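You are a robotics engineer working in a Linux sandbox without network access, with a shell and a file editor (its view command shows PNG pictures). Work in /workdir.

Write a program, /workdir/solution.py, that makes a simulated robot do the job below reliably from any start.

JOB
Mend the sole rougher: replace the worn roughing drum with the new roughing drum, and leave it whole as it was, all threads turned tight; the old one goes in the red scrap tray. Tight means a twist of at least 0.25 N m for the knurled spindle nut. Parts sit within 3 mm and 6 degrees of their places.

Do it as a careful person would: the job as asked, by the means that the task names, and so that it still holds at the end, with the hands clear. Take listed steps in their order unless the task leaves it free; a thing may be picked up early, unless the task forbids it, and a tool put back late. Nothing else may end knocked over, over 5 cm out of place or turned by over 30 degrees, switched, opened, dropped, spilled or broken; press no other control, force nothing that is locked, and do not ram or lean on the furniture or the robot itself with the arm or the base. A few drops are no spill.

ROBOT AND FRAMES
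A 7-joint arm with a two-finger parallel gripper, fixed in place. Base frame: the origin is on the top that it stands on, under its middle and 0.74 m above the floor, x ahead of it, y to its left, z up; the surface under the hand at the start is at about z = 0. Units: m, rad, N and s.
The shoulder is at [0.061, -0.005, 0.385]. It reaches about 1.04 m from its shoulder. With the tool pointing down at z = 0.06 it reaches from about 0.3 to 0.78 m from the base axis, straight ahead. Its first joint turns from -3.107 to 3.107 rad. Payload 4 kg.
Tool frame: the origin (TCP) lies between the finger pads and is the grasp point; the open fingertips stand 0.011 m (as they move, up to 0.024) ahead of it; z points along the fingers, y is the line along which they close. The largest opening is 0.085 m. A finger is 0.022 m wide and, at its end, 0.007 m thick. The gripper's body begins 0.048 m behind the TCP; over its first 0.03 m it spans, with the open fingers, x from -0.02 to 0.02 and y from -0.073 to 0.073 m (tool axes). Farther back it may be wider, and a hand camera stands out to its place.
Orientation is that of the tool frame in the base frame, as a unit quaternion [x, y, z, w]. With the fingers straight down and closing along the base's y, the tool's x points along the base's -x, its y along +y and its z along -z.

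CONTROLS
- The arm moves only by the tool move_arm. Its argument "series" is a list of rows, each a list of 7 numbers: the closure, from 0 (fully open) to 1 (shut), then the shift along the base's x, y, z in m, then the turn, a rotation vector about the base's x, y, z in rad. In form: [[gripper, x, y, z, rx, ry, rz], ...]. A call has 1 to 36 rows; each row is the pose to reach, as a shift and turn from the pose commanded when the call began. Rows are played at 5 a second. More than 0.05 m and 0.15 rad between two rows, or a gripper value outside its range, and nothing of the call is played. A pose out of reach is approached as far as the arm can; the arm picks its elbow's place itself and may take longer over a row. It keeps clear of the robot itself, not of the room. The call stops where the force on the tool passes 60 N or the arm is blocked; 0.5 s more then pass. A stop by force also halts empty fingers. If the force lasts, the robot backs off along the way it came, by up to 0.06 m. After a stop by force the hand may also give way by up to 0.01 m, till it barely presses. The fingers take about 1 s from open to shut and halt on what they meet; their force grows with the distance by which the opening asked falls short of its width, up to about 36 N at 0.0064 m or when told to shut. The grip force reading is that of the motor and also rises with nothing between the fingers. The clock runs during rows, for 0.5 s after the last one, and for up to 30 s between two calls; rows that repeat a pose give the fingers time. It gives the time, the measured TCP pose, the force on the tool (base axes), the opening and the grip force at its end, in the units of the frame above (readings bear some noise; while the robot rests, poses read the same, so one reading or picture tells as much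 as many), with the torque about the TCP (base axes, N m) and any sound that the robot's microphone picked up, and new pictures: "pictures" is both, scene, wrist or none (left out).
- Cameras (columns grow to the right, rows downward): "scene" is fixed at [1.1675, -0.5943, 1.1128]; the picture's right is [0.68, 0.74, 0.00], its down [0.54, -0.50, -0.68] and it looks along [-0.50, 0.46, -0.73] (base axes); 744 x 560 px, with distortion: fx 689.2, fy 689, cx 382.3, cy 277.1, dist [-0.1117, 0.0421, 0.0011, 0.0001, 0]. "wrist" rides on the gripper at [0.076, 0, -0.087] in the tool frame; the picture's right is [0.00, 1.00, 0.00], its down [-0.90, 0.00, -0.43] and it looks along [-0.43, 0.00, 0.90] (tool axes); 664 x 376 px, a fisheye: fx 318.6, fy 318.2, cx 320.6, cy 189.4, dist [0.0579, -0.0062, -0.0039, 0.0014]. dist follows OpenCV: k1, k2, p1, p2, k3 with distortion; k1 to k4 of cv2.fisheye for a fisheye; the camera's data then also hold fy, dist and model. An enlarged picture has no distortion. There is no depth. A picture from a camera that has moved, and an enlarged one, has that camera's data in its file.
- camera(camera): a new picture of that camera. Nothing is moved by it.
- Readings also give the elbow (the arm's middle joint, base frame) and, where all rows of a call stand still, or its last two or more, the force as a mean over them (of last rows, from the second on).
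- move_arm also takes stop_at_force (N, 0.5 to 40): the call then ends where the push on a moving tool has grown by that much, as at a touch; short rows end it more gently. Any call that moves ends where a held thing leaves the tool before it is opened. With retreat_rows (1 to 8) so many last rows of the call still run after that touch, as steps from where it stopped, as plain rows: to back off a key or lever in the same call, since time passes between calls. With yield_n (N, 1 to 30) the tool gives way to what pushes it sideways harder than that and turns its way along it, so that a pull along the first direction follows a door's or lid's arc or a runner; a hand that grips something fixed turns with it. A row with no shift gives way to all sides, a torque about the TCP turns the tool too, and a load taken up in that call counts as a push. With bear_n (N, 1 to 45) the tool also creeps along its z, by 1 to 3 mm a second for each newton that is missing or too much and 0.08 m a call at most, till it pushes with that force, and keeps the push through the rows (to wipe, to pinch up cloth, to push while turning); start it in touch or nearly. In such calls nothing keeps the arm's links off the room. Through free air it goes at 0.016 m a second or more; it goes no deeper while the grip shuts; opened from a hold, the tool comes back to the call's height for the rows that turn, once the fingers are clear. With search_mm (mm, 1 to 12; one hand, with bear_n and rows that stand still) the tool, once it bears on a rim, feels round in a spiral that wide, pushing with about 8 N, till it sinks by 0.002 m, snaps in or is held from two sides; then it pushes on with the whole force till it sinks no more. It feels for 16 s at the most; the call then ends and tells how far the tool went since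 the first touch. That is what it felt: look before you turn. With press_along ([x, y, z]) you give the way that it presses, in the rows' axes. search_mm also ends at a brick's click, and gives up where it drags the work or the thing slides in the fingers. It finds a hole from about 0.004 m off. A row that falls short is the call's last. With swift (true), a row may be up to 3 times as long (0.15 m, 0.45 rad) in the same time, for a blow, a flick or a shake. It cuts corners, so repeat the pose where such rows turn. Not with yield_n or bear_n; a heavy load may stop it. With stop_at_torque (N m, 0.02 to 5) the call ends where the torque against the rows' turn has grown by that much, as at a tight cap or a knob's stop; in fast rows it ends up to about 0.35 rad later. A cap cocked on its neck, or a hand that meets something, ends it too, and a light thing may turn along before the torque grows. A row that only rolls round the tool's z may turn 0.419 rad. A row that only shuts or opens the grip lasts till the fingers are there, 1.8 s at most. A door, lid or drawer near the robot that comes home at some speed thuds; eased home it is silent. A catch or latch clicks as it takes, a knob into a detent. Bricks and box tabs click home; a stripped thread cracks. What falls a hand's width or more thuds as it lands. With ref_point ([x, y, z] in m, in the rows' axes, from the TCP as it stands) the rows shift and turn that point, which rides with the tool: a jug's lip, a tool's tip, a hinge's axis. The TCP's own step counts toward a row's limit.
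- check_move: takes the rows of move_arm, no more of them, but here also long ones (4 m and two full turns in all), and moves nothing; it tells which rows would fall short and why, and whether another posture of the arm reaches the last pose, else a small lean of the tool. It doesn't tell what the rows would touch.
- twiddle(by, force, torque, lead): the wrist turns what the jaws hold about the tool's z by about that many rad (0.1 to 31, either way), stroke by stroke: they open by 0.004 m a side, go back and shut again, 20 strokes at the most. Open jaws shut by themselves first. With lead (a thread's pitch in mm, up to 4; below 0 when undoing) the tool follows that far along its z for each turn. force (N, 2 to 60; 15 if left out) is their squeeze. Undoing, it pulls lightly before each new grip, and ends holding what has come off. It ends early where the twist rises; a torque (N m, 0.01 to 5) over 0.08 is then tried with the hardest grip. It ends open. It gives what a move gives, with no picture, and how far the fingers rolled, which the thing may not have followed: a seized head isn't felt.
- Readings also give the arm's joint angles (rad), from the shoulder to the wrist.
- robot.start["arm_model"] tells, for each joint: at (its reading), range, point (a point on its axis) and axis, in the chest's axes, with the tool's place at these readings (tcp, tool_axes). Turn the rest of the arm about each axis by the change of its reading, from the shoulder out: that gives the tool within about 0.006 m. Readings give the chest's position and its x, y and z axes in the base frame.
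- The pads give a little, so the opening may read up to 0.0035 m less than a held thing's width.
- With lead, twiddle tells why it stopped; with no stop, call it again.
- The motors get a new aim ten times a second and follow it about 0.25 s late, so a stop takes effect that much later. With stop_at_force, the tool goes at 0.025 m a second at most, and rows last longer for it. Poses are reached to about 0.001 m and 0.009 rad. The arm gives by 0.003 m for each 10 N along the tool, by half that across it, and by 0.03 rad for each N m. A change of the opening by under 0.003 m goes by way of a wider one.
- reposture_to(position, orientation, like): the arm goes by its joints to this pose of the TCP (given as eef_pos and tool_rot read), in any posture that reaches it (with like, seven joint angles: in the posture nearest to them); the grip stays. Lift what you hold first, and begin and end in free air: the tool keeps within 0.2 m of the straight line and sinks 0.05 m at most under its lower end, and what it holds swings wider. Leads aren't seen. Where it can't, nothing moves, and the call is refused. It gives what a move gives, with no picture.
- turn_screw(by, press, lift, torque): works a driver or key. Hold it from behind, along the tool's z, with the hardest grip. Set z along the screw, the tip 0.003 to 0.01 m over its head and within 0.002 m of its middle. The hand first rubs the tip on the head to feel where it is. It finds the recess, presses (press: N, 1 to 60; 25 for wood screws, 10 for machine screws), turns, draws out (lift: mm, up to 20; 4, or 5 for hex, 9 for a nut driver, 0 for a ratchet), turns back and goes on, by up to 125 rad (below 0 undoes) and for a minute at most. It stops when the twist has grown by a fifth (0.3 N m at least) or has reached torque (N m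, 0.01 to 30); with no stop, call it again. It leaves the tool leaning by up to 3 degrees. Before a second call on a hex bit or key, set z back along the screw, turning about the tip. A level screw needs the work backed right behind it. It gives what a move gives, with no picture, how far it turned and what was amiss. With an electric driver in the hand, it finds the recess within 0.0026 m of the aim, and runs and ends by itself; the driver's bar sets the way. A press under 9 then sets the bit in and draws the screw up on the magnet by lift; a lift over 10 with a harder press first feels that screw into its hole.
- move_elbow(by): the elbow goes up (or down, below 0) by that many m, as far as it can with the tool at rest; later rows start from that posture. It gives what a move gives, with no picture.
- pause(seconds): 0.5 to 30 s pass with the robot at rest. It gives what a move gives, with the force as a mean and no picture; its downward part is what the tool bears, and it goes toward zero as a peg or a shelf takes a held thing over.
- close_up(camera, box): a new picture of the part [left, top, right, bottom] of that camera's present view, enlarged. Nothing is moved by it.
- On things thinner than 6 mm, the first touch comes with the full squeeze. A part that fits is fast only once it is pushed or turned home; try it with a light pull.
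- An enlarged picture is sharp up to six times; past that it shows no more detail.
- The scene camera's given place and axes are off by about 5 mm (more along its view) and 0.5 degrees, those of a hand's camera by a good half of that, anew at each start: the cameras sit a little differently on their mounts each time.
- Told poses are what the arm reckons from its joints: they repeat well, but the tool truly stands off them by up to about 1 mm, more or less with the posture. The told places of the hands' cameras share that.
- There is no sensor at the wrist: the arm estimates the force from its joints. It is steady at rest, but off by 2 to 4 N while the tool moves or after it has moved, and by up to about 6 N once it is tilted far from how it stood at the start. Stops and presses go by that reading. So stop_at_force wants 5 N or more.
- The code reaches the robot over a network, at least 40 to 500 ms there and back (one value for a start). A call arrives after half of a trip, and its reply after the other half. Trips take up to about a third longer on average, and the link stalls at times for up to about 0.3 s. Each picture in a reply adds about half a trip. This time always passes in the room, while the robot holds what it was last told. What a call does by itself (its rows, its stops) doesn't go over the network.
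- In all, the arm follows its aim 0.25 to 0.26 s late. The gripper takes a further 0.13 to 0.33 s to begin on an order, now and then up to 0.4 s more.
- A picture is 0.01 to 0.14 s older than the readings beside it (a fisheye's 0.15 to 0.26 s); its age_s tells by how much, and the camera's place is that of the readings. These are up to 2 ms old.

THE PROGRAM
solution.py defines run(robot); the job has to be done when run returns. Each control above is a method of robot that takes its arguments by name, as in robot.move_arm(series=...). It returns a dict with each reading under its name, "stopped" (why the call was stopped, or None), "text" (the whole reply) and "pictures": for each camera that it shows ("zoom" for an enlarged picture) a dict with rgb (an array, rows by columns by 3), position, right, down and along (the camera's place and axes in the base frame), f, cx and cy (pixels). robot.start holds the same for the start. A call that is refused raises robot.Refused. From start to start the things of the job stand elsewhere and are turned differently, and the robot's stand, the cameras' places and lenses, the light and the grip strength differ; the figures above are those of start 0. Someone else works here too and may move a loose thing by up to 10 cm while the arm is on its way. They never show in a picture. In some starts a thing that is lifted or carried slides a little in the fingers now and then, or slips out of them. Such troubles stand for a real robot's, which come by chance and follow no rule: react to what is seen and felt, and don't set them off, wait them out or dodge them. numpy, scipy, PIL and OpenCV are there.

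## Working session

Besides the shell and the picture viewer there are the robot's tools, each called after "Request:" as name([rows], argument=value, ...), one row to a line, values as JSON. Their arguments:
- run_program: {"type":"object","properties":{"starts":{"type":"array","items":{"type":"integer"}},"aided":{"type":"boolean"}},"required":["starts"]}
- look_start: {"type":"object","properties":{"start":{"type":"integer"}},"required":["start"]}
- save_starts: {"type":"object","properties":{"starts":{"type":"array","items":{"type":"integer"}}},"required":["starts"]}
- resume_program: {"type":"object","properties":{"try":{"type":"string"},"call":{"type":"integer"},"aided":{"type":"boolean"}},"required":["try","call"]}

Start 0 reads:
time_s: 0.0
eef_pos: [0.4293, -0.1655, 0.4005]
tool_rot: [0.0, 1.0, 0.001, 0.0]
contact_force: [0.0, 0.0, 0.0]
moment: [0.0, 0.0, 0.0]
opening: 0.0851
grasp_force: 0.0
joint angles: [0.26, 0.312, 0.927, 1.618, -0.257, 1.34, -2.44]
elbow: [0.192, 0.0269, 0.7838]
chest position: [-0.0, 0.0, 0.3848]
chest axes: [[1.0, -0.0004, 0.0], [0.0004, 1.0, 0.0], [0.0, 0.0, 1.0]]
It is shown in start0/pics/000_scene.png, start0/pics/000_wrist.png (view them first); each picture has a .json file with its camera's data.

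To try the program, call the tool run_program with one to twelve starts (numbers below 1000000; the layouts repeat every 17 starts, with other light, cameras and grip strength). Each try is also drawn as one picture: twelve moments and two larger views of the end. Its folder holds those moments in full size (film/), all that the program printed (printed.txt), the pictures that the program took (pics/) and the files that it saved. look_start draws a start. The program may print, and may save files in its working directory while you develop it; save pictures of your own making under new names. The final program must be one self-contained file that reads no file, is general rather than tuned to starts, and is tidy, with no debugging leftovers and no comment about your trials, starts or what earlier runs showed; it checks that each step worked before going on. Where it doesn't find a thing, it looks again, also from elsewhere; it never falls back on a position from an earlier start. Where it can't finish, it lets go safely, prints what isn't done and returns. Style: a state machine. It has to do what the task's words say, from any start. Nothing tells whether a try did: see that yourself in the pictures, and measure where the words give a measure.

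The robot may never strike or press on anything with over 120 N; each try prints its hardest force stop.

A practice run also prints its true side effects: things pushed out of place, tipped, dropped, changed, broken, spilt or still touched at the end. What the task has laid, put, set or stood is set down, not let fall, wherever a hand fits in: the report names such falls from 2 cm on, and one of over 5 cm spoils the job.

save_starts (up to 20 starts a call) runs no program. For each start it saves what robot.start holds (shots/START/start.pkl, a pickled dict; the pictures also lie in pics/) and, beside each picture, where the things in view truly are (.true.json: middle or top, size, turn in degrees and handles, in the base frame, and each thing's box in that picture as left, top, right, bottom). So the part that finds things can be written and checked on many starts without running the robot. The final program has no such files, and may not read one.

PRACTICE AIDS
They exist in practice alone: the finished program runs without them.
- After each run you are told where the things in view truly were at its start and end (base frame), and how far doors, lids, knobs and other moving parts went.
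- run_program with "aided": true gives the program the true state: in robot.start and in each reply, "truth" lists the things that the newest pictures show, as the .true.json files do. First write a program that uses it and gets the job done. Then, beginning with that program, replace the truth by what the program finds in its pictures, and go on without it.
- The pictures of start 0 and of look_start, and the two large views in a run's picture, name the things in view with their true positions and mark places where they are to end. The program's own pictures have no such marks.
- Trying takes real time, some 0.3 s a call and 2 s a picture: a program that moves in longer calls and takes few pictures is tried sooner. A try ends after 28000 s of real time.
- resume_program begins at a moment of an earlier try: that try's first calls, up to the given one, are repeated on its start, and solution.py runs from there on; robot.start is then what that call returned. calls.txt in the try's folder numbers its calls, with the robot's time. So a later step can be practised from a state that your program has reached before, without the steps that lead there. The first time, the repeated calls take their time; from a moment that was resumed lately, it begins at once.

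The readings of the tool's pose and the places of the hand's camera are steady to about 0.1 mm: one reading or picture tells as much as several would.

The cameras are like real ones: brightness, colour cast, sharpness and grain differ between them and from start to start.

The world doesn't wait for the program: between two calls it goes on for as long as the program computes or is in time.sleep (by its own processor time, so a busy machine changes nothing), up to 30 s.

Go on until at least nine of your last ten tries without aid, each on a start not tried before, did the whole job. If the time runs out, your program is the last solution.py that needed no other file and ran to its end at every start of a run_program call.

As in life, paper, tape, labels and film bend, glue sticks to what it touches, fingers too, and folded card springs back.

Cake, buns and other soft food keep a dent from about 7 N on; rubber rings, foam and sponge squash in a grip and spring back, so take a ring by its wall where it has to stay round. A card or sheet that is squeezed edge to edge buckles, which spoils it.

```bash
cd /workdir; ls -laR . | head -50; cat start0/pics/*.json; nproc; free -g; python3 -c "import cv2, scipy, numpy; print(cv2.__version__, scipy.__version__, numpy.__version__)"
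```

```text
.:
total 16
drwxr-xr-x  4 agent agent 4096 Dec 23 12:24 .
drwxr-xr-x 22 root  root  4096 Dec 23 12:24 ..
drwxr-xr-x  2 agent agent 4096 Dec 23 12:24 pics
drwxr-xr-x  3 agent agent 4096 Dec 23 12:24 start0

./pics:
total 8
drwxr-xr-x 2 agent agent 4096 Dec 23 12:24 .
drwxr-xr-x 4 agent agent 4096 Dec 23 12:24 ..

./start0:
total 12
drwxr-xr-x 3 agent agent 4096 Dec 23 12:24 .
drwxr-xr-x 4 agent agent 4096 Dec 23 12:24 ..
drwxr-xr-x 2 agent agent 4096 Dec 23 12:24 pics

./start0/pics:
total 944
drwxr-xr-x 2 agent agent   4096 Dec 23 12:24 .
drwxr-xr-x 3 agent agent   4096 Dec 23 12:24 ..
-rw-r--r-- 1 agent agent    275 Jan  1  1970 000_scene.json
-rw-r--r-- 1 agent agent 587935 Jan  1  1970 000_scene.png
-rw-r--r-- 1 agent agent    273 Jan  1  1970 000_wrist.json
-rw-r--r-- 1 agent agent 358555 Jan  1  1970 000_wrist.png
{"position": [1.1675, -0.5943, 1.1128], "right": [0.6762, 0.7367, 0.0], "down": [0.5409, -0.4964, -0.679], "along": [-0.5002, 0.4591, -0.7341], "f": 689.2, "cx": 382.3, "cy": 277.1, "fy": 689.0, "dist": [-0.1117, 0.0421, 0.0011, 0.0001, 0], "model": "radial", "age_s": 0.061}{"position": [0.3537, -0.1655, 0.4866], "right": [0.0018, 1.0, 0.0011], "down": [0.9028, -0.0021, 0.4302], "along": [0.4302, 0.0003, -0.9028], "f": 318.6, "cx": 320.6, "cy": 189.4, "fy": 318.2, "dist": [0.0579, -0.0062, -0.0039, 0.0014], "model": "fisheye", "age_s": 0.204}2
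               total        used        free      shared  buff/cache   available
Mem:               3           0           3           0           0           3
Swap:              0           0           0
4.12.0 1.16.1 2.3.5
```

View /workdir/start0/pics/000_scene.png

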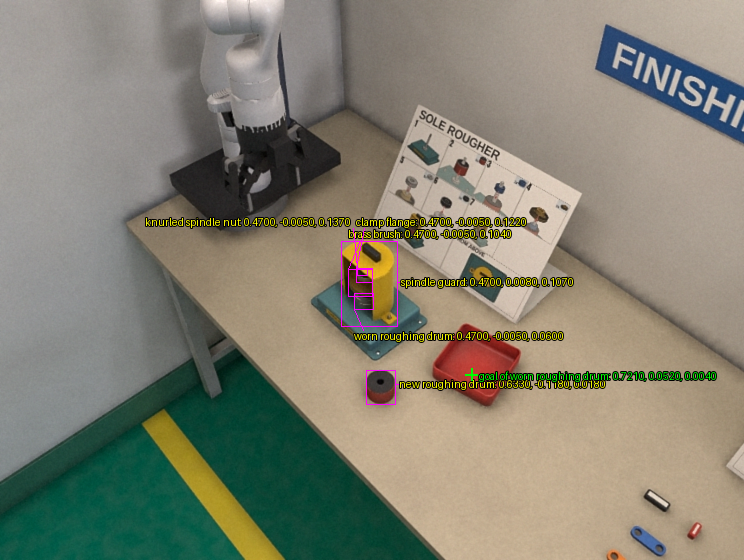

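View /workdir/start0/pics/000_wrist.png

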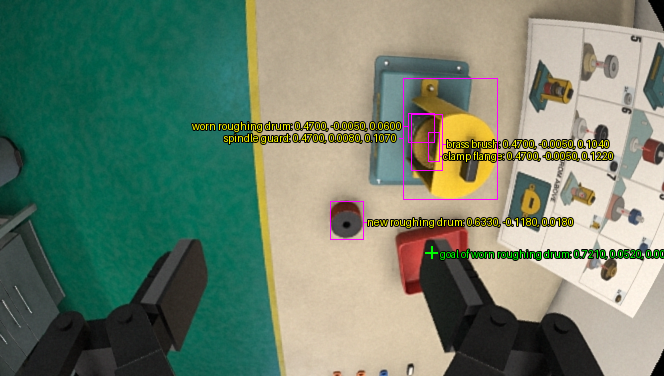

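Request:
save_starts(starts=[0,1,2,3,4,5,6,7,8,9,10,11,12,13,14,15,16])

```text
shots/0: start.pkl, pics/000_scene.true.json, pics/000_wrist.true.json
shots/1: start.pkl, pics/000_scene.true.json, pics/000_wrist.true.json
shots/2: start.pkl, pics/000_scene.true.json, pics/000_wrist.true.json
shots/3: start.pkl, pics/000_scene.true.json, pics/000_wrist.true.json
shots/4: start.pkl, pics/000_scene.true.json, pics/000_wrist.true.json
shots/5: start.pkl, pics/000_scene.true.json, pics/000_wrist.true.json
shots/6: start.pkl, pics/000_scene.true.json, pics/000_wrist.true.json
shots/7: start.pkl, pics/000_scene.true.json, pics/000_wrist.true.json
shots/8: start.pkl, pics/000_scene.true.json, pics/000_wrist.true.json
shots/9: start.pkl, pics/000_scene.true.json, pics/000_wrist.true.json
shots/10: start.pkl, pics/000_scene.true.json, pics/000_wrist.true.json
shots/11: start.pkl, pics/000_scene.true.json, pics/000_wrist.true.json
shots/12: start.pkl, pics/000_scene.true.json, pics/000_wrist.true.json
shots/13: start.pkl, pics/000_scene.true.json, pics/000_wrist.true.json
shots/14: start.pkl, pics/000_scene.true.json, pics/000_wrist.true.json
shots/15: start.pkl, pics/000_scene.true.json, pics/000_wrist.true.json
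shots/16: start.pkl, pics/000_scene.true.json, pics/000_wrist.true.json
```

```bash
cd /workdir; ls -R shots/0; cat shots/0/pics/000_scene.true.json; echo; cat shots/1/pics/000_scene.true.json; python3 -c "
import pickle
s=pickle.load(open('shots/0/start.pkl','rb'))
for k,v in s.items():
    if k=='pictures':
        for c,p in v.items(): print(c,{a:(b.shape if a=='rgb' else b) for a,b in p.items()})
    else: print(k,v)
"
```

```text
shots/0:
pics
start.pkl

shots/0/pics:
000_scene.json
000_scene.png
000_scene.true.json
000_wrist.json
000_wrist.png
000_wrist.true.json
{"time_s": 0.0, "things": [{"name": "new roughing drum", "centre": [0.633, -0.118, 0.018], "size": [0.053, 0.05, 0.036], "yaw": -74.0, "tilt": 0, "foot_top_z": [0.0, 0.036], "box": [366, 370, 395, 404]}, {"name": "brass brush", "centre": [0.47, -0.005, 0.104], "size": [0.072, 0.068, 0.024], "yaw": 0.0, "tilt": 0, "foot_top_z": [0.092, 0.116], "box": [348, 269, 372, 296]}, {"name": "clamp flange", "centre": [0.47, -0.005, 0.122], "size": [0.042, 0.04, 0.012], "yaw": 0.0, "tilt": 0, "foot_top_z": [0.116, 0.128], "box": [356, 268, 372, 282]}, {"name": "spindle guard", "centre": [0.47, 0.008, 0.107], "size": [0.153, 0.079, 0.146], "yaw": 0.0, "tilt": 0, "foot_top_z": [0.034, 0.18], "box": [341, 241, 397, 326]}, {"name": "knurled spindle nut", "centre": [0.47, -0.005, 0.137], "size": [0.038, 0.036, 0.018], "yaw": 0.0, "tilt": 0, "foot_top_z": [0.128, 0.146], "box": [357, 268, 367, 275]}, {"name": "worn roughing drum", "centre": [0.47, -0.005, 0.06], "size": [0.053, 0.05, 0.036], "yaw": 0.0, "tilt": 0, "foot_top_z": [0.042, 0.078], "box": [354, 293, 373, 309]}, {"name": "red scrap tray", "top": [0.721, 0.052, 0.004], "size": [0.118, 0.118], "yaw": 14.0}]}
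{"time_s": 0.0, "things": [{"name": "new roughing drum", "centre": [0.505, -0.136, 0.018], "size": [0.053, 0.05, 0.036], "yaw": -64.0, "tilt": 0, "foot_top_z": [0.0, 0.036], "box": [382, 374, 419, 416]}, {"name": "brass brush", "centre": [0.37, -0.005, 0.104], "size": [0.072, 0.068, 0.024], "yaw": 0.0, "tilt": 0, "foot_top_z": [0.092, 0.116], "box": [252, 337, 297, 377]}, {"name": "clamp flange", "centre": [0.37, -0.005, 0.122], "size": [0.042, 0.04, 0.012], "yaw": 0.0, "tilt": 0, "foot_top_z": [0.116, 0.128], "box": [256, 334, 285, 357]}, {"name": "spindle guard", "centre": [0.37, 0.008, 0.107], "size": [0.153, 0.079, 0.146], "yaw": 0.0, "tilt": 0, "foot_top_z": [0.034, 0.18], "box": [229, 300, 320, 415]}, {"name": "knurled spindle nut", "centre": [0.37, -0.005, 0.137], "size": [0.038, 0.036, 0.018], "yaw": 0.0, "tilt": 0, "foot_top_z": [0.128, 0.146], "box": [260, 333, 282, 347]}, {"name": "worn roughing drum", "centre": [0.37, -0.005, 0.06], "size": [0.053, 0.05, 0.036], "yaw": 0.0, "tilt": 0, "foot_top_z": [0.042, 0.078], "box": [256, 367, 294, 395]}, {"name": "red scrap tray", "top": [0.742, -0.086, 0.004], "size": [0.118, 0.118], "yaw": 27.0}, {"name": "leaflet", "centre": [0.36, 0.201, 0.133], "size": [0.42, 0.193, 0.265], "yaw": 2.0, "tilt": 0, "foot_top_z": [0.0, 0.265], "box": [25, 146, 333, 435]}]}stopped None
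text time_s: 0.0
eef_pos: [0.4293, -0.1655, 0.4005]
tool_rot: [0.0, 1.0, 0.001, 0.0]
contact_force: [0.0, 0.0, 0.0]
moment: [0.0, 0.0, 0.0]
opening: 0.0851
grasp_force: 0.0
joint angles: [0.26, 0.312, 0.927, 1.618, -0.257, 1.34, -2.44]
elbow: [0.192, 0.0269, 0.7838]
chest position: [-0.0, 0.0, 0.3848]
chest axes: [[1.0, -0.0004, 0.0], [0.0004, 1.0, 0.0], [0.0, 0.0, 1.0]]
time_s 0.0
eef_pos [0.4293, -0.1655, 0.4005]
tool_rot [0.0, 1.0, 0.001, 0.0]
contact_force [0.0, 0.0, 0.0]
moment [0.0, 0.0, 0.0]
opening 0.0851
grasp_force 0.0
joint angles [0.26, 0.312, 0.927, 1.618, -0.257, 1.34, -2.44]
elbow [0.192, 0.0269, 0.7838]
chest position [-0.0, 0.0, 0.3848]
chest axes [[1.0, -0.0004, 0.0], [0.0004, 1.0, 0.0], [0.0, 0.0, 1.0]]
scene {'position': array([ 1.1675, -0.5943,  1.1128]), 'right': array([0.6762, 0.7367, 0.    ]), 'down': array([ 0.5409, -0.4964, -0.679 ]), 'along': array([-0.5002,  0.4591, -0.7341]), 'f': 689.2, 'cx': 382.3, 'cy': 277.1, 'fy': 689.0, 'dist': array([-1.117e-01,  4.210e-02,  1.100e-03,  1.000e-04,  0.000e+00]), 'model': 'radial', 'age_s': 0.061, 'rgb': (560, 744, 3)}
wrist {'position': array([ 0.3537, -0.1655,  0.4866]), 'right': array([0.0018, 1.    , 0.0011]), 'down': array([ 0.9028, -0.0021,  0.4302]), 'along': array([ 4.302e-01,  3.000e-04, -9.028e-01]), 'f': 318.6, 'cx': 320.6, 'cy': 189.4, 'fy': 318.2, 'dist': array([ 0.0579, -0.0062, -0.0039,  0.0014]), 'model': 'fisheye', 'age_s': 0.204, 'rgb': (376, 664, 3)}
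arm_model {'at': [0.25953, 0.31259, 0.92607, 1.61757, -0.25639, 1.33989, -2.43927], 'range': [[-3.05433, 3.05433], [-2.19911, 2.19911], [-3.05433, 3.05433], [0.03491, 2.53073], [-3.05433, 3.05433], [-2.04204, 2.04204], [-3.05433, 3.05433]], 'point': [[0.06, 0.0, -0.1283], [0.0614, -0.0052, 0.0], [0.1255, 0.0053, 0.2002], [0.1918, 0.0268, 0.3988], [0.3504, -0.0993, 0.3495], [0.4292, -0.1658, 0.3253], [0.4294, -0.1655, 0.1578]], 'axis': [[0.0, 0.0, 1.0], [-0.2567, 0.9665, 0.0], [-0.2972, -0.0789, -0.9515], [0.5808, 0.7761, -0.2458], [-0.7431, 0.6287, 0.2291], [0.6461, 0.7633, 0.0011], [-0.0005, -0.001, 1.0]], 'slides': [False, False, False, False, False, False, False], 'tcp': [0.4295, -0.1653, 0.0158], 'tool_axes': [[-1.0, 0.0002, -0.0005], [0.0002, 1.0, 0.001], [0.0005, 0.001, -1.0]]}
```

```bash
cd /workdir; python3 -c "
import pickle,json,numpy as np,cv2
ims=[];ws=[]
for i in range(17):
    s=pickle.load(open(f'shots/{i}/start.pkl','rb'))
    t=json.load(open(f'shots/{i}/pics/000_scene.true.json'))
    print(i,s['eef_pos'],s['tool_rot'],s['pictures']['scene']['position'],s['pictures']['scene']['rgb'].shape,s['pictures']['wrist']['rgb'].shape, s['pictures']['wrist']['model'], s['chest position'])
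    for th in t['things']:
        print('    ',th['name'],th.get('centre',th.get('top')),th['size'],th['yaw'],th.get('foot_top_z'))
    ims.append(cv2.resize(s['pictures']['scene']['rgb'],(620,466)));ws.append(cv2.resize(s['pictures']['wrist']['rgb'],(620,351)))
ims.append(ims[0]*0);ws.append(ws[0]*0)
for k in range(2):
    cv2.imwrite(f'pics/sc{k}.png',np.vstack([np.hstack(ims[k*9+r*3:k*9+r*3+3]) for r in range(3)])[:,:,::-1])
    cv2.imwrite(f'pics/wr{k}.png',np.vstack([np.hstack(ws[k*9+r*3:k*9+r*3+3]) for r in range(3)])[:,:,::-1])
"
```

```text
0 [0.4293, -0.1655, 0.4005] [0.0, 1.0, 0.001, 0.0] [ 1.1675 -0.5943  1.1128] (560, 744, 3) (376, 664, 3) fisheye [-0.0, 0.0, 0.3848]
     new roughing drum [0.633, -0.118, 0.018] [0.053, 0.05, 0.036] -74.0 [0.0, 0.036]
     brass brush [0.47, -0.005, 0.104] [0.072, 0.068, 0.024] 0.0 [0.092, 0.116]
     clamp flange [0.47, -0.005, 0.122] [0.042, 0.04, 0.012] 0.0 [0.116, 0.128]
     spindle guard [0.47, 0.008, 0.107] [0.153, 0.079, 0.146] 0.0 [0.034, 0.18]
     knurled spindle nut [0.47, -0.005, 0.137] [0.038, 0.036, 0.018] 0.0 [0.128, 0.146]
     worn roughing drum [0.47, -0.005, 0.06] [0.053, 0.05, 0.036] 0.0 [0.042, 0.078]
     red scrap tray [0.721, 0.052, 0.004] [0.118, 0.118] 14.0 None
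1 [0.4737, 0.0254, 0.3848] [0.0, 1.0, 0.0, 0.0] [ 0.0425 -0.6135  0.7771] (560, 744, 3) (376, 664, 3) fisheye [0.0001, -0.0, 0.3849]
     new roughing drum [0.505, -0.136, 0.018] [0.053, 0.05, 0.036] -64.0 [0.0, 0.036]
     brass brush [0.37, -0.005, 0.104] [0.072, 0.068, 0.024] 0.0 [0.092, 0.116]
     clamp flange [0.37, -0.005, 0.122] [0.042, 0.04, 0.012] 0.0 [0.116, 0.128]
     spindle guard [0.37, 0.008, 0.107] [0.153, 0.079, 0.146] 0.0 [0.034, 0.18]
     knurled spindle nut [0.37, -0.005, 0.137] [0.038, 0.036, 0.018] 0.0 [0.128, 0.146]
     worn roughing drum [0.37, -0.005, 0.06] [0.053, 0.05, 0.036] 0.0 [0.042, 0.078]
     red scrap tray [0.742, -0.086, 0.004] [0.118, 0.118] 27.0 None
     leaflet [0.36, 0.201, 0.133] [0.42, 0.193, 0.265] 2.0 [0.0, 0.265]
2 [0.4573, -0.176, 0.372] [0.002, 1.0, 0.0, 0.001] [ 1.0225 -0.5348  0.7609] (560, 744, 3) (376, 664, 3) fisheye [0.0001, 0.0, 0.3848]
     new roughing drum [0.466, -0.184, 0.018] [0.053, 0.05, 0.036] 53.0 [0.0, 0.036]
     brass brush [0.37, -0.055, 0.104] [0.072, 0.068, 0.024] 0.0 [0.092, 0.116]
     clamp flange [0.37, -0.055, 0.122] [0.042, 0.04, 0.012] 0.0 [0.116, 0.128]
     spindle guard [0.37, -0.042, 0.107] [0.153, 0.079, 0.146] 0.0 [0.034, 0.18]
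     knurled spindle nut [0.37, -0.055, 0.137] [0.038, 0.036, 0.018] 0.0 [0.128, 0.146]
     worn roughing drum [0.37, -0.055, 0.06] [0.053, 0.05, 0.036] 0.0 [0.042, 0.078]
     red scrap tray [0.64, -0.065, 0.004] [0.118, 0.118] 23.0 None
     red scrap tray [0.64, -0.065, 0.02] [0.13, 0.13, 0.04] 23.0 [0.0, 0.04]
3 [0.5428, -0.0292, 0.3693] [0.0, 1.0, 0.0, 0.001] [0.7733 0.682  0.6895] (560, 744, 3) (376, 664, 3) fisheye [-0.0002, -0.0002, 0.3849]
     new roughing drum [0.43, 0.142, 0.018] [0.053, 0.05, 0.036] -99.0 [0.0, 0.036]
     brass brush [0.53, 0.005, 0.104] [0.072, 0.068, 0.024] -180.0 [0.092, 0.116]
     clamp flange [0.53, 0.005, 0.122] [0.042, 0.04, 0.012] -180.0 [0.116, 0.128]
     spindle guard [0.53, -0.008, 0.107] [0.153, 0.079, 0.146] 180.0 [0.034, 0.18]
     knurled spindle nut [0.53, 0.005, 0.137] [0.038, 0.036, 0.018] -180.0 [0.128, 0.146]
     worn roughing drum [0.53, 0.005, 0.06] [0.053, 0.05, 0.036] -180.0 [0.042, 0.078]
     red scrap tray [0.327, 0.002, 0.004] [0.118, 0.118] 167.0 None
     leaflet [0.467, -0.277, 0.133] [0.42, 0.193, 0.265] -165.0 [0.0, 0.265]
     red scrap tray [0.327, 0.002, 0.02] [0.13, 0.13, 0.04] 167.0 [0.0, 0.04]
4 [0.5179, 0.1853, 0.3418] [0.0, 1.0, 0.001, 0.0] [-0.1475  0.7625  0.9989] (560, 744, 3) (376, 664, 3) fisheye [0.0001, -0.0002, 0.3849]
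     new roughing drum [0.329, 0.013, 0.018] [0.053, 0.05, 0.036] -68.0 [0.0, 0.036]
     brass brush [0.48, -0.145, 0.104] [0.072, 0.068, 0.024] -180.0 [0.092, 0.116]
     clamp flange [0.48, -0.145, 0.122] [0.042, 0.04, 0.012] -180.0 [0.116, 0.128]
     spindle guard [0.48, -0.158, 0.107] [0.153, 0.079, 0.146] 180.0 [0.034, 0.18]
     knurled spindle nut [0.48, -0.145, 0.137] [0.038, 0.036, 0.018] -180.0 [0.128, 0.146]
     worn roughing drum [0.48, -0.145, 0.06] [0.053, 0.05, 0.036] -180.0 [0.042, 0.078]
     red scrap tray [0.238, -0.232, 0.004] [0.118, 0.118] 165.0 None
5 [0.0207, -0.4591, 0.3259] [0.0, 1.0, 0.0, 0.0] [0.6771 0.0314 0.6651] (560, 744, 3) (376, 664, 3) fisheye [0.0, -0.0, 0.3848]
     new roughing drum [0.202, -0.403, 0.018] [0.053, 0.05, 0.036] -38.0 [0.0, 0.036]
     brass brush [0.005, -0.53, 0.104] [0.072, 0.068, 0.024] 90.0 [0.092, 0.116]
     clamp flange [0.005, -0.53, 0.122] [0.042, 0.04, 0.012] 90.0 [0.116, 0.128]
     spindle guard [-0.008, -0.53, 0.107] [0.153, 0.079, 0.146] 90.0 [0.034, 0.18]
     knurled spindle nut [0.005, -0.53, 0.137] [0.038, 0.036, 0.018] 90.0 [0.128, 0.146]
     worn roughing drum [0.005, -0.53, 0.06] [0.053, 0.05, 0.036] 90.0 [0.042, 0.078]
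     red scrap tray [0.01, -0.33, 0.004] [0.118, 0.118] 100.0 None
     red scrap tray [0.01, -0.33, 0.02] [0.13, 0.13, 0.04] 100.0 [0.0, 0.04]
     leaflet [-0.24, -0.649, 0.133] [0.42, 0.193, 0.265] 81.0 [0.0, 0.265]
6 [0.5295, 0.019, 0.3453] [0.0, 1.0, 0.0, 0.0] [ 0.9191 -0.7606  0.8   ] (560, 744, 3) (376, 664, 3) fisheye [0.0001, -0.0, 0.3846]
     new roughing drum [0.564, -0.363, 0.018] [0.053, 0.05, 0.036] 69.0 [0.0, 0.036]
     brass brush [0.42, -0.205, 0.104] [0.072, 0.068, 0.024] 0.0 [0.092, 0.116]
     clamp flange [0.42, -0.205, 0.122] [0.042, 0.04, 0.012] 0.0 [0.116, 0.128]
     spindle guard [0.42, -0.192, 0.107] [0.153, 0.079, 0.146] 0.0 [0.034, 0.18]
     knurled spindle nut [0.42, -0.205, 0.137] [0.038, 0.036, 0.018] 0.0 [0.128, 0.146]
     worn roughing drum [0.42, -0.205, 0.06] [0.053, 0.05, 0.036] 0.0 [0.042, 0.078]
     red scrap tray [0.616, -0.127, 0.004] [0.118, 0.118] 36.0 None
     leaflet [0.495, 0.122, 0.133] [0.42, 0.193, 0.265] -3.0 [0.0, 0.265]
     red scrap tray [0.616, -0.127, 0.02] [0.13, 0.13, 0.04] 36.0 [0.0, 0.04]
7 [0.4543, -0.298, 0.3703] [0.001, 1.0, 0.0, 0.0] [ 0.1232 -0.467   0.8101] (560, 744, 3) (376, 664, 3) fisheye [0.0, -0.0002, 0.3848]
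     new roughing drum [0.384, 0.067, 0.018] [0.053, 0.05, 0.036] 172.0 [0.0, 0.036]
     brass brush [0.42, -0.055, 0.104] [0.072, 0.068, 0.024] 0.0 [0.092, 0.116]
     clamp flange [0.42, -0.055, 0.122] [0.042, 0.04, 0.012] 0.0 [0.116, 0.128]
     spindle guard [0.42, -0.042, 0.107] [0.153, 0.079, 0.146] 0.0 [0.034, 0.18]
     knurled spindle nut [0.42, -0.055, 0.137] [0.038, 0.036, 0.018] 0.0 [0.128, 0.146]
     worn roughing drum [0.42, -0.055, 0.06] [0.053, 0.05, 0.036] 0.0 [0.042, 0.078]
     red scrap tray [0.653, -0.039, 0.004] [0.118, 0.118] 168.0 None
8 [0.4597, 0.0132, 0.3817] [0.0, 1.0, 0.0, 0.001] [ 0.0192 -0.6735  0.7041] (560, 744, 3) (376, 664, 3) fisheye [0.0001, -0.0, 0.3849]
     new roughing drum [0.493, -0.186, 0.018] [0.053, 0.05, 0.036] 62.0 [0.0, 0.036]
     brass brush [0.37, -0.055, 0.104] [0.072, 0.068, 0.024] 0.0 [0.092, 0.116]
     clamp flange [0.37, -0.055, 0.122] [0.042, 0.04, 0.012] 0.0 [0.116, 0.128]
     spindle guard [0.37, -0.042, 0.107] [0.153, 0.079, 0.146] 0.0 [0.034, 0.18]
     knurled spindle nut [0.37, -0.055, 0.137] [0.038, 0.036, 0.018] 0.0 [0.128, 0.146]
     worn roughing drum [0.37, -0.055, 0.06] [0.053, 0.05, 0.036] 0.0 [0.042, 0.078]
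     red scrap tray [0.687, -0.109, 0.004] [0.118, 0.118] -142.0 None
     leaflet [0.34, 0.198, 0.133] [0.42, 0.193, 0.265] 10.0 [0.0, 0.265]
9 [0.4918, 0.2314, 0.3504] [0.001, 1.0, 0.0, 0.0] [ 0.1087 -0.4977  0.8431] (560, 744, 3) (376, 664, 3) fisheye [0.0001, -0.0002, 0.3848]
     new roughing drum [0.393, -0.175, 0.018] [0.053, 0.05, 0.036] -88.0 [0.0, 0.036]
     brass brush [0.37, -0.055, 0.104] [0.072, 0.068, 0.024] 0.0 [0.092, 0.116]
     clamp flange [0.37, -0.055, 0.122] [0.042, 0.04, 0.012] 0.0 [0.116, 0.128]
     spindle guard [0.37, -0.042, 0.107] [0.153, 0.079, 0.146] 0.0 [0.034, 0.18]
     knurled spindle nut [0.37, -0.055, 0.137] [0.038, 0.036, 0.018] 0.0 [0.128, 0.146]
     worn roughing drum [0.37, -0.055, 0.06] [0.053, 0.05, 0.036] 0.0 [0.042, 0.078]
     red scrap tray [0.582, -0.179, 0.004] [0.118, 0.118] 176.0 None
     leaflet [0.461, 0.164, 0.133] [0.42, 0.193, 0.265] 6.0 [0.0, 0.265]
10 [0.3974, 0.1591, 0.3987] [0.001, 1.0, 0.0, 0.0] [ 0.6796 -0.4185  0.9486] (560, 744, 3) (376, 664, 3) fisheye [0.0, -0.0, 0.385]
     new roughing drum [0.62, -0.01, 0.018] [0.053, 0.05, 0.036] 159.0 [0.0, 0.036]
     brass brush [0.32, 0.145, 0.104] [0.072, 0.068, 0.024] 0.0 [0.092, 0.116]
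     clamp flange [0.32, 0.145, 0.122] [0.042, 0.04, 0.012] 0.0 [0.116, 0.128]
     spindle guard [0.32, 0.158, 0.107] [0.153, 0.079, 0.146] 0.0 [0.034, 0.18]
     knurled spindle nut [0.32, 0.145, 0.137] [0.038, 0.036, 0.018] 0.0 [0.128, 0.146]
     worn roughing drum [0.32, 0.145, 0.06] [0.053, 0.05, 0.036] 0.0 [0.042, 0.078]
     red scrap tray [0.6, 0.207, 0.004] [0.118, 0.118] 19.0 None
     red scrap tray [0.6, 0.207, 0.02] [0.13, 0.13, 0.04] 19.0 [0.0, 0.04]
     leaflet [0.183, 0.385, 0.133] [0.42, 0.193, 0.265] -18.0 [0.0, 0.265]
11 [0.3151, -0.3351, 0.4181] [0.0, 1.0, 0.0, 0.0] [ 0.9544 -0.8325  0.6702] (560, 744, 3) (376, 664, 3) fisheye [-0.0, 0.0001, 0.385]
     new roughing drum [0.814, -0.196, 0.018] [0.053, 0.05, 0.036] 143.0 [0.0, 0.036]
     brass brush [0.42, -0.155, 0.104] [0.072, 0.068, 0.024] 0.0 [0.092, 0.116]
     clamp flange [0.42, -0.155, 0.122] [0.042, 0.04, 0.012] 0.0 [0.116, 0.128]
     spindle guard [0.42, -0.142, 0.107] [0.153, 0.079, 0.146] 0.0 [0.034, 0.18]
     knurled spindle nut [0.42, -0.155, 0.137] [0.038, 0.036, 0.018] 0.0 [0.128, 0.146]
     worn roughing drum [0.42, -0.155, 0.06] [0.053, 0.05, 0.036] 0.0 [0.042, 0.078]
     red scrap tray [0.597, -0.209, 0.004] [0.118, 0.118] 179.0 None
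12 [0.4987, 0.2163, 0.3274] [0.0, 1.0, 0.0, 0.0] [ 0.8186 -0.5542  0.6948] (560, 744, 3) (376, 664, 3) fisheye [0.0, 0.0001, 0.3848]
     new roughing drum [0.538, -0.026, 0.018] [0.053, 0.05, 0.036] 121.0 [0.0, 0.036]
     brass brush [0.32, 0.145, 0.104] [0.072, 0.068, 0.024] 0.0 [0.092, 0.116]
     clamp flange [0.32, 0.145, 0.122] [0.042, 0.04, 0.012] 0.0 [0.116, 0.128]
     spindle guard [0.32, 0.158, 0.107] [0.153, 0.079, 0.146] 0.0 [0.034, 0.18]
     knurled spindle nut [0.32, 0.145, 0.137] [0.038, 0.036, 0.018] 0.0 [0.128, 0.146]
     worn roughing drum [0.32, 0.145, 0.06] [0.053, 0.05, 0.036] 0.0 [0.042, 0.078]
     red scrap tray [0.541, 0.121, 0.004] [0.118, 0.118] -9.0 None
     red scrap tray [0.541, 0.121, 0.02] [0.13, 0.13, 0.04] -9.0 [0.0, 0.04]
     leaflet [0.239, 0.359, 0.133] [0.42, 0.193, 0.265] -6.0 [0.0, 0.265]
13 [0.4161, -0.1958, 0.4208] [0.0, 1.0, 0.0, 0.0] [ 1.0039 -0.9047  0.6851] (560, 744, 3) (376, 664, 3) fisheye [-0.0001, -0.0001, 0.3849]
     new roughing drum [0.592, -0.395, 0.018] [0.053, 0.05, 0.036] -122.0 [0.0, 0.036]
     brass brush [0.42, -0.205, 0.104] [0.072, 0.068, 0.024] 0.0 [0.092, 0.116]
     clamp flange [0.42, -0.205, 0.122] [0.042, 0.04, 0.012] 0.0 [0.116, 0.128]
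     spindle guard [0.42, -0.192, 0.107] [0.153, 0.079, 0.146] 0.0 [0.034, 0.18]
     knurled spindle nut [0.42, -0.205, 0.137] [0.038, 0.036, 0.018] 0.0 [0.128, 0.146]
     worn roughing drum [0.42, -0.205, 0.06] [0.053, 0.05, 0.036] 0.0 [0.042, 0.078]
     red scrap tray [0.701, -0.207, 0.004] [0.118, 0.118] 171.0 None
     leaflet [0.454, 0.036, 0.133] [0.42, 0.193, 0.265] -13.0 [0.0, 0.265]
14 [0.5265, -0.123, 0.4127] [0.0, 1.0, 0.0, 0.0] [ 1.2064 -0.5915  0.6823] (560, 744, 3) (376, 664, 3) fisheye [-0.0003, 0.0, 0.3847]
     new roughing drum [0.641, -0.337, 0.018] [0.053, 0.05, 0.036] -46.0 [0.0, 0.036]
     brass brush [0.47, -0.155, 0.104] [0.072, 0.068, 0.024] 0.0 [0.092, 0.116]
     clamp flange [0.47, -0.155, 0.122] [0.042, 0.04, 0.012] 0.0 [0.116, 0.128]
     spindle guard [0.47, -0.142, 0.107] [0.153, 0.079, 0.146] 0.0 [0.034, 0.18]
     knurled spindle nut [0.47, -0.155, 0.137] [0.038, 0.036, 0.018] 0.0 [0.128, 0.146]
     worn roughing drum [0.47, -0.155, 0.06] [0.053, 0.05, 0.036] 0.0 [0.042, 0.078]
     red scrap tray [0.692, -0.114, 0.004] [0.118, 0.118] 123.0 None
     red scrap tray [0.692, -0.114, 0.02] [0.13, 0.13, 0.04] 123.0 [0.0, 0.04]
     leaflet [0.567, 0.178, 0.133] [0.42, 0.193, 0.265] -1.0 [0.0, 0.265]
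15 [0.4323, -0.0359, 0.3811] [0.001, 1.0, 0.0, 0.001] [0.4128 0.5708 0.7463] (560, 744, 3) (376, 664, 3) fisheye [0.0002, 0.0001, 0.3847]
     new roughing drum [0.513, -0.067, 0.018] [0.053, 0.05, 0.036] 141.0 [0.0, 0.036]
     brass brush [0.449, -0.159, 0.104] [0.072, 0.068, 0.024] 135.0 [0.092, 0.116]
     clamp flange [0.449, -0.159, 0.122] [0.042, 0.04, 0.012] 135.0 [0.116, 0.128]
     spindle guard [0.44, -0.168, 0.107] [0.153, 0.079, 0.146] 135.0 [0.034, 0.18]
     knurled spindle nut [0.449, -0.159, 0.137] [0.038, 0.036, 0.018] 135.0 [0.128, 0.146]
     worn roughing drum [0.449, -0.159, 0.06] [0.053, 0.05, 0.036] 135.0 [0.042, 0.078]
     red scrap tray [0.368, 0.015, 0.004] [0.118, 0.118] 127.0 None
     red scrap tray [0.368, 0.015, 0.02] [0.13, 0.13, 0.04] 127.0 [0.0, 0.04]
     leaflet [0.3, -0.345, 0.133] [0.42, 0.193, 0.265] 127.0 [0.0, 0.265]
16 [0.5666, -0.0614, 0.3371] [0.0, 1.0, 0.0, 0.0] [ 1.2992 -0.747   0.8931] (560, 744, 3) (376, 664, 3) fisheye [0.0, -0.0, 0.3848]
     new roughing drum [0.693, -0.153, 0.018] [0.053, 0.05, 0.036] 52.0 [0.0, 0.036]
     brass brush [0.42, -0.055, 0.104] [0.072, 0.068, 0.024] 0.0 [0.092, 0.116]
     clamp flange [0.42, -0.055, 0.122] [0.042, 0.04, 0.012] 0.0 [0.116, 0.128]
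     spindle guard [0.42, -0.042, 0.107] [0.153, 0.079, 0.146] 0.0 [0.034, 0.18]
     knurled spindle nut [0.42, -0.055, 0.137] [0.038, 0.036, 0.018] 0.0 [0.128, 0.146]
     worn roughing drum [0.42, -0.055, 0.06] [0.053, 0.05, 0.036] 0.0 [0.042, 0.078]
     red scrap tray [0.694, -0.026, 0.004] [0.118, 0.118] -3.0 None
     red scrap tray [0.694, -0.026, 0.02] [0.13, 0.13, 0.04] -3.0 [0.0, 0.04]
     leaflet [0.399, 0.229, 0.133] [0.42, 0.193, 0.265] -6.0 [0.0, 0.265]
```

View /workdir/pics/sc0.png

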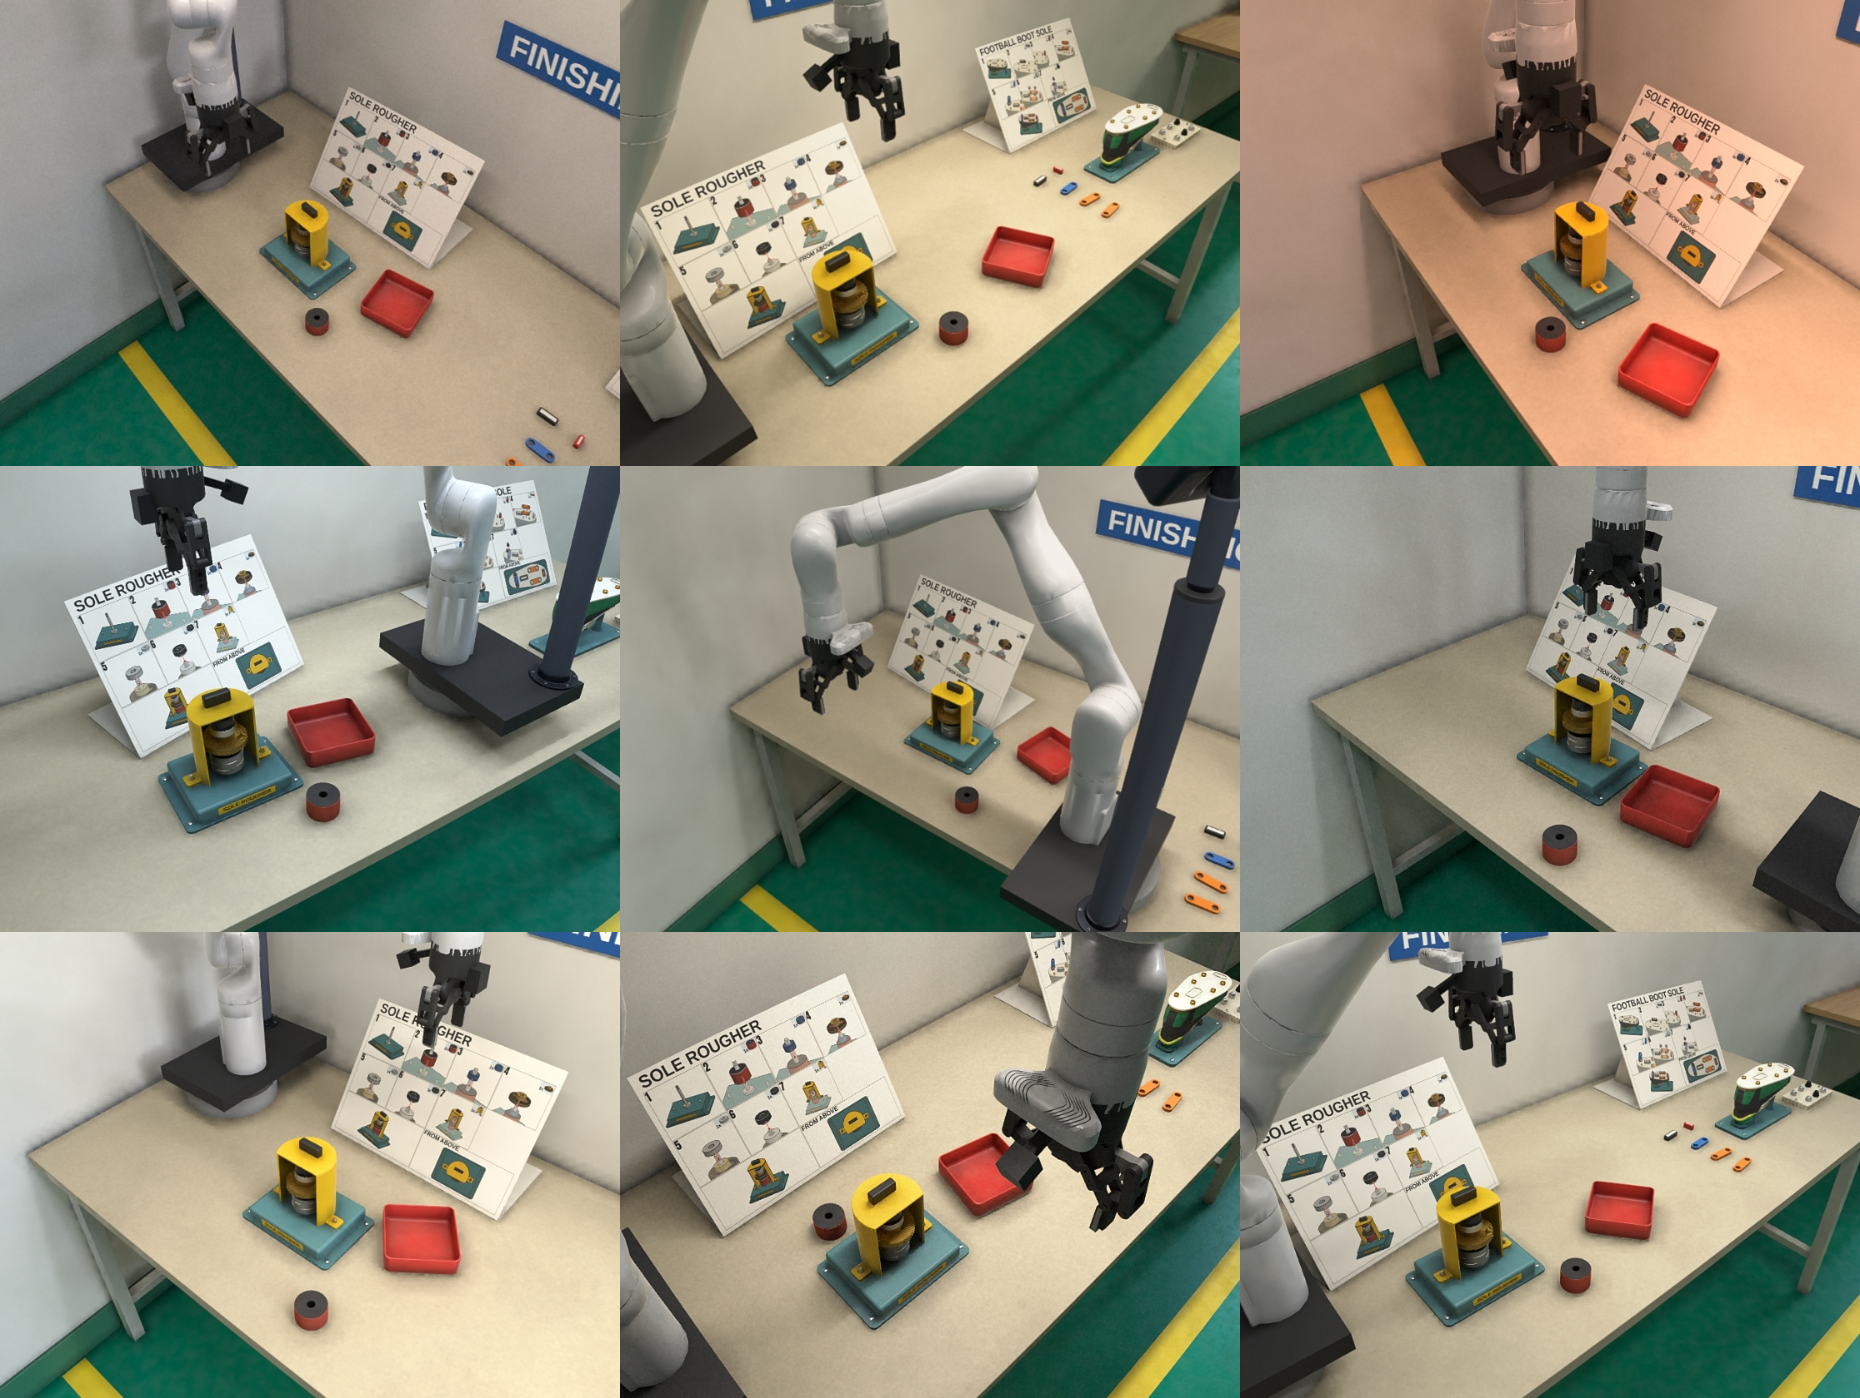

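View /workdir/pics/sc1.png

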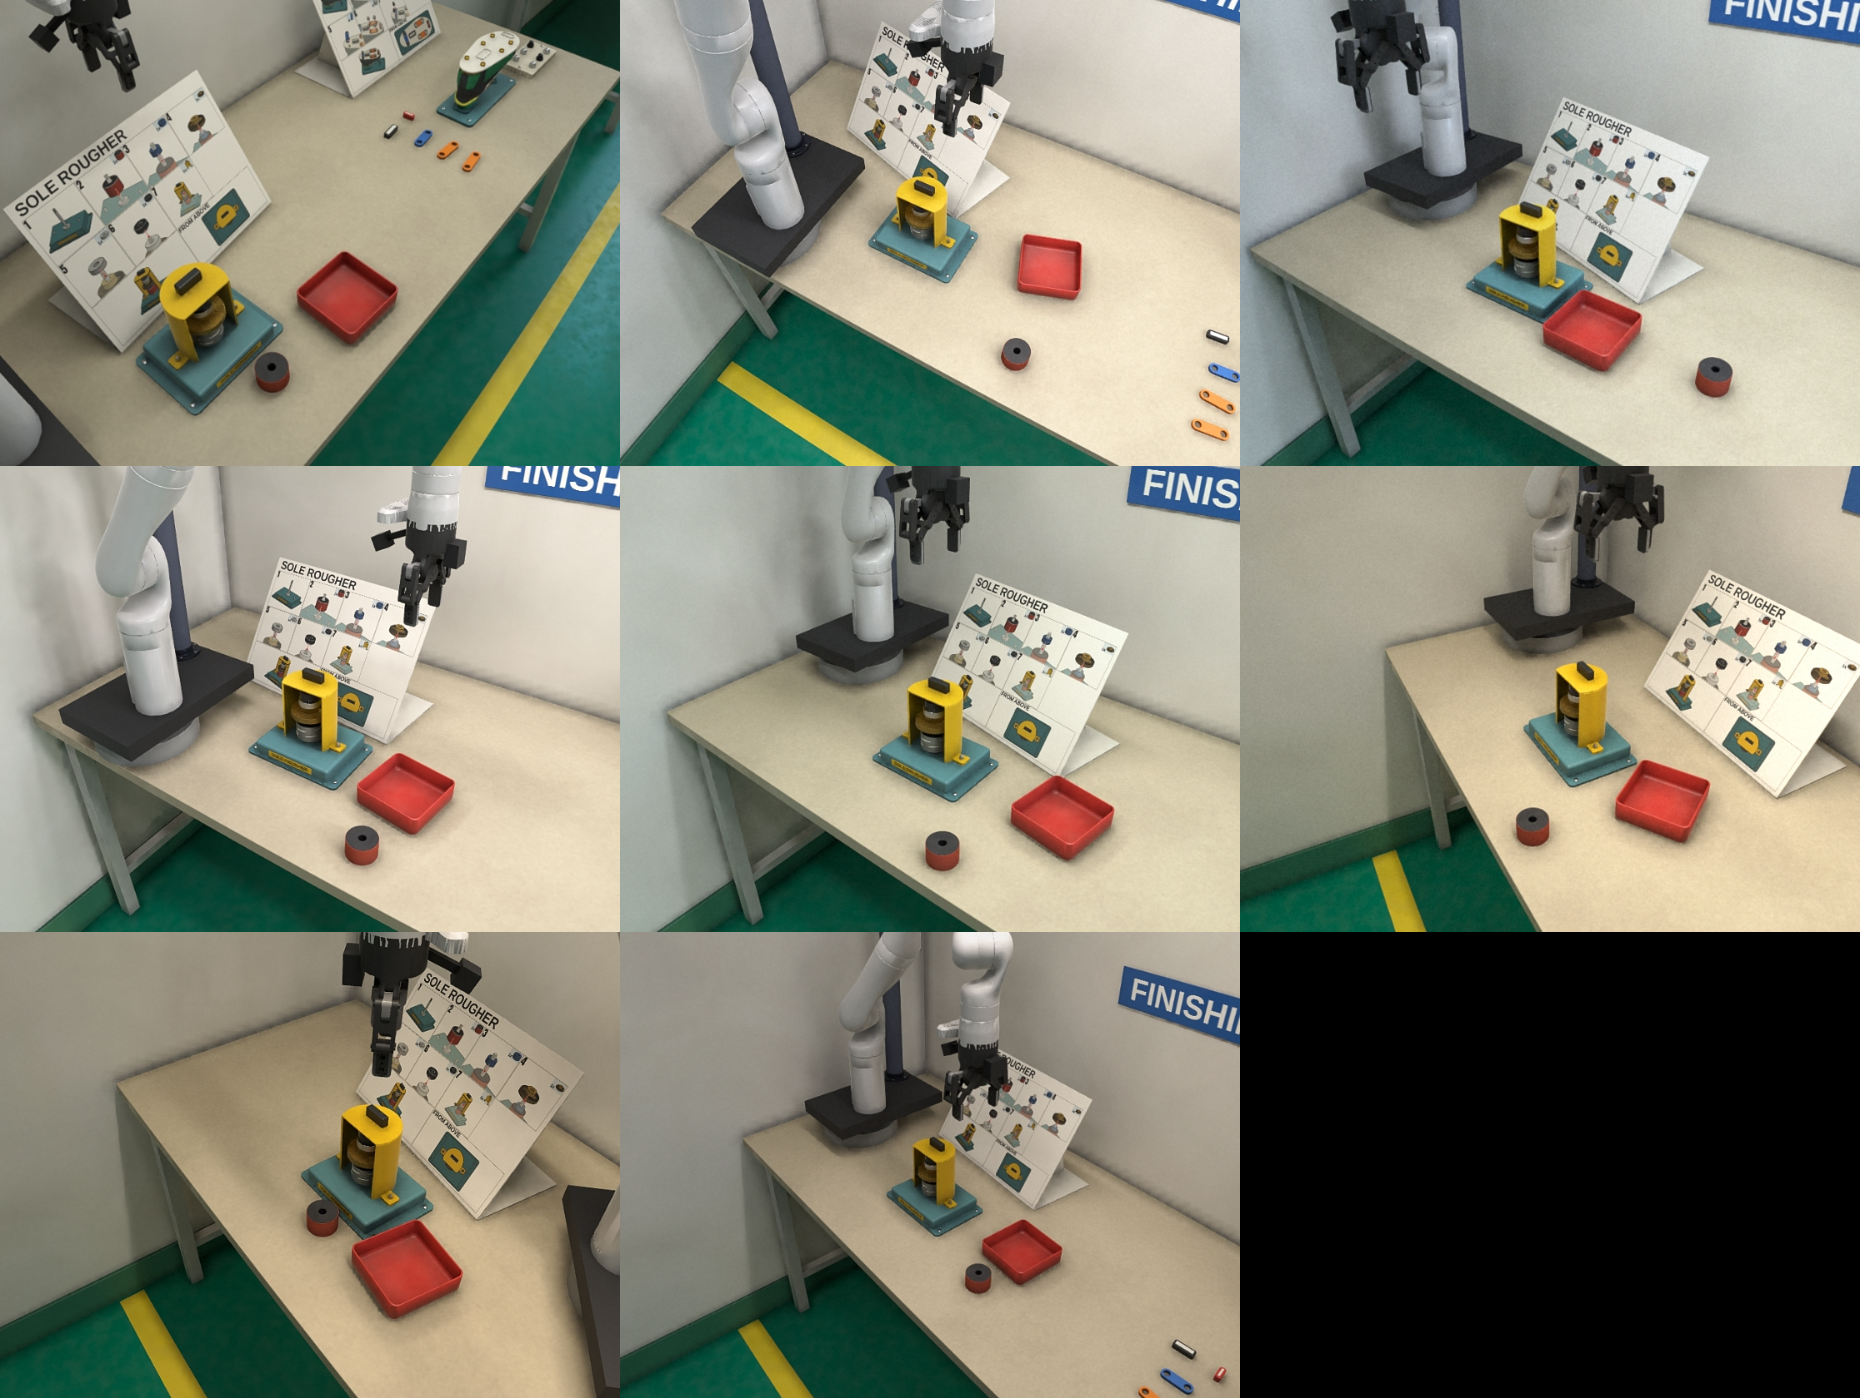

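```bash
cd /workdir; cat > solution.py <<'E'
import numpy as np
def run(robot):
    print(robot.start.get('truth'))
    r=robot.close_up(camera='scene',box=[0,40,360,370]); print(r['text']); print({k:v for k,v in r['pictures']['zoom'].items() if k!='rgb'}, r['pictures']['zoom']['rgb'].shape)
    robot.close_up(camera='scene',box=[20,130,200,290])
    robot.close_up(camera='scene',box=[150,70,330,230])
    robot.close_up(camera='scene',box=[90,210,270,360])
    robot.close_up(camera='scene',box=[220,280,430,490])
    robot.close_up(camera='scene',box=[270,320,390,440])
E
```

```text
(no output)
```

Request:
run_program(starts=[7], aided=true)

```text
start 7: the program ran to its end; ended at 3 s after 6 calls; force stops 0; side effects: none; picture: runs/002_start7/film.png
truly, at the start (base frame, m): new roughing drum middle [0.384, 0.067, 0.018], turned 172.0 degrees; brass brush middle [0.42, -0.055, 0.104], turned 0.0 degrees; clamp flange middle [0.42, -0.055, 0.122], turned 0.0 degrees; spindle guard middle [0.42, -0.042, 0.107], turned 0.0 degrees; knurled spindle nut middle [0.42, -0.055, 0.137], turned 0.0 degrees; worn roughing drum middle [0.42, -0.055, 0.06], turned 0.0 degrees; red scrap tray top [0.653, -0.039, 0.004], turned 168.0 degrees
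truly, at the end (base frame, m): new roughing drum middle [0.384, 0.067, 0.018], turned 172.0 degrees; brass brush middle [0.42, -0.055, 0.104], turned 0.0 degrees; clamp flange middle [0.42, -0.055, 0.122], turned 0.0 degrees; spindle guard middle [0.42, -0.042, 0.107], turned 0.0 degrees; knurled spindle nut middle [0.42, -0.055, 0.137], turned 0.0 degrees; worn roughing drum middle [0.42, -0.055, 0.06], turned 0.0 degrees; red scrap tray top [0.653, -0.039, 0.004], turned 168.0 degrees
[{'name': 'new roughing drum', 'centre': [0.384, 0.067, 0.018], 'size': [0.053, 0.05, 0.036], 'yaw': 172.0, 'tilt': 0, 'foot_top_z': [0.0, 0.036]}, {'name': 'brass brush', 'centre': [0.42, -0.055, 0.104], 'size': [0.072, 0.068, 0.024], 'yaw': 0.0, 'tilt': 0, 'foot_top_z': [0.092, 0.116]}, {'name': 'clamp flange', 'centre': [0.42, -0.055, 0.122], 'size': [0.042, 0.04, 0.012], 'yaw': 0.0, 'tilt': 0, 'foot_top_z': [0.116, 0.128]}, {'name': 'spindle guard', 'centre': [0.42, -0.042, 0.107], 'size': [0.153, 0.079, 0.146], 'yaw': 0.0, 'tilt': 0, 'foot_top_z': [0.034, 0.18]}, {'name': 'knurled spindle nut', 'centre': [0.42, -0.055, 0.137], 'size': [0.038, 0.036, 0.018], 'yaw': 0.0, 'tilt': 0, 'foot_top_z': [0.128, 0.146]}, {'name': 'worn roughing drum', 'centre': [0.42, -0.055, 0.06], 'size': [0.053, 0.05, 0.036], 'yaw': 0.0, 'tilt': 0, 'foot_top_z': [0.042, 0.078]}, {'name': 'red scrap tray', 'top': [0.653, -0.039, 0.004], 'size': [0.118, 0.118], 'yaw': 168.0}]
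1.64 times; it has an f, cx and cy of its own
{'position': array([ 0.1232, -0.467 ,  0.8101]), 'right': array([ 0.7297, -0.6838,  0.    ]), 'down': array([-0.5072, -0.5413, -0.6707]), 'along': array([ 0.4586,  0.4894, -0.7418]), 'f': 1129.9, 'cx': 661.2, 'cy': 407.1, 'age_s': 0.095} (564, 744, 3)
```

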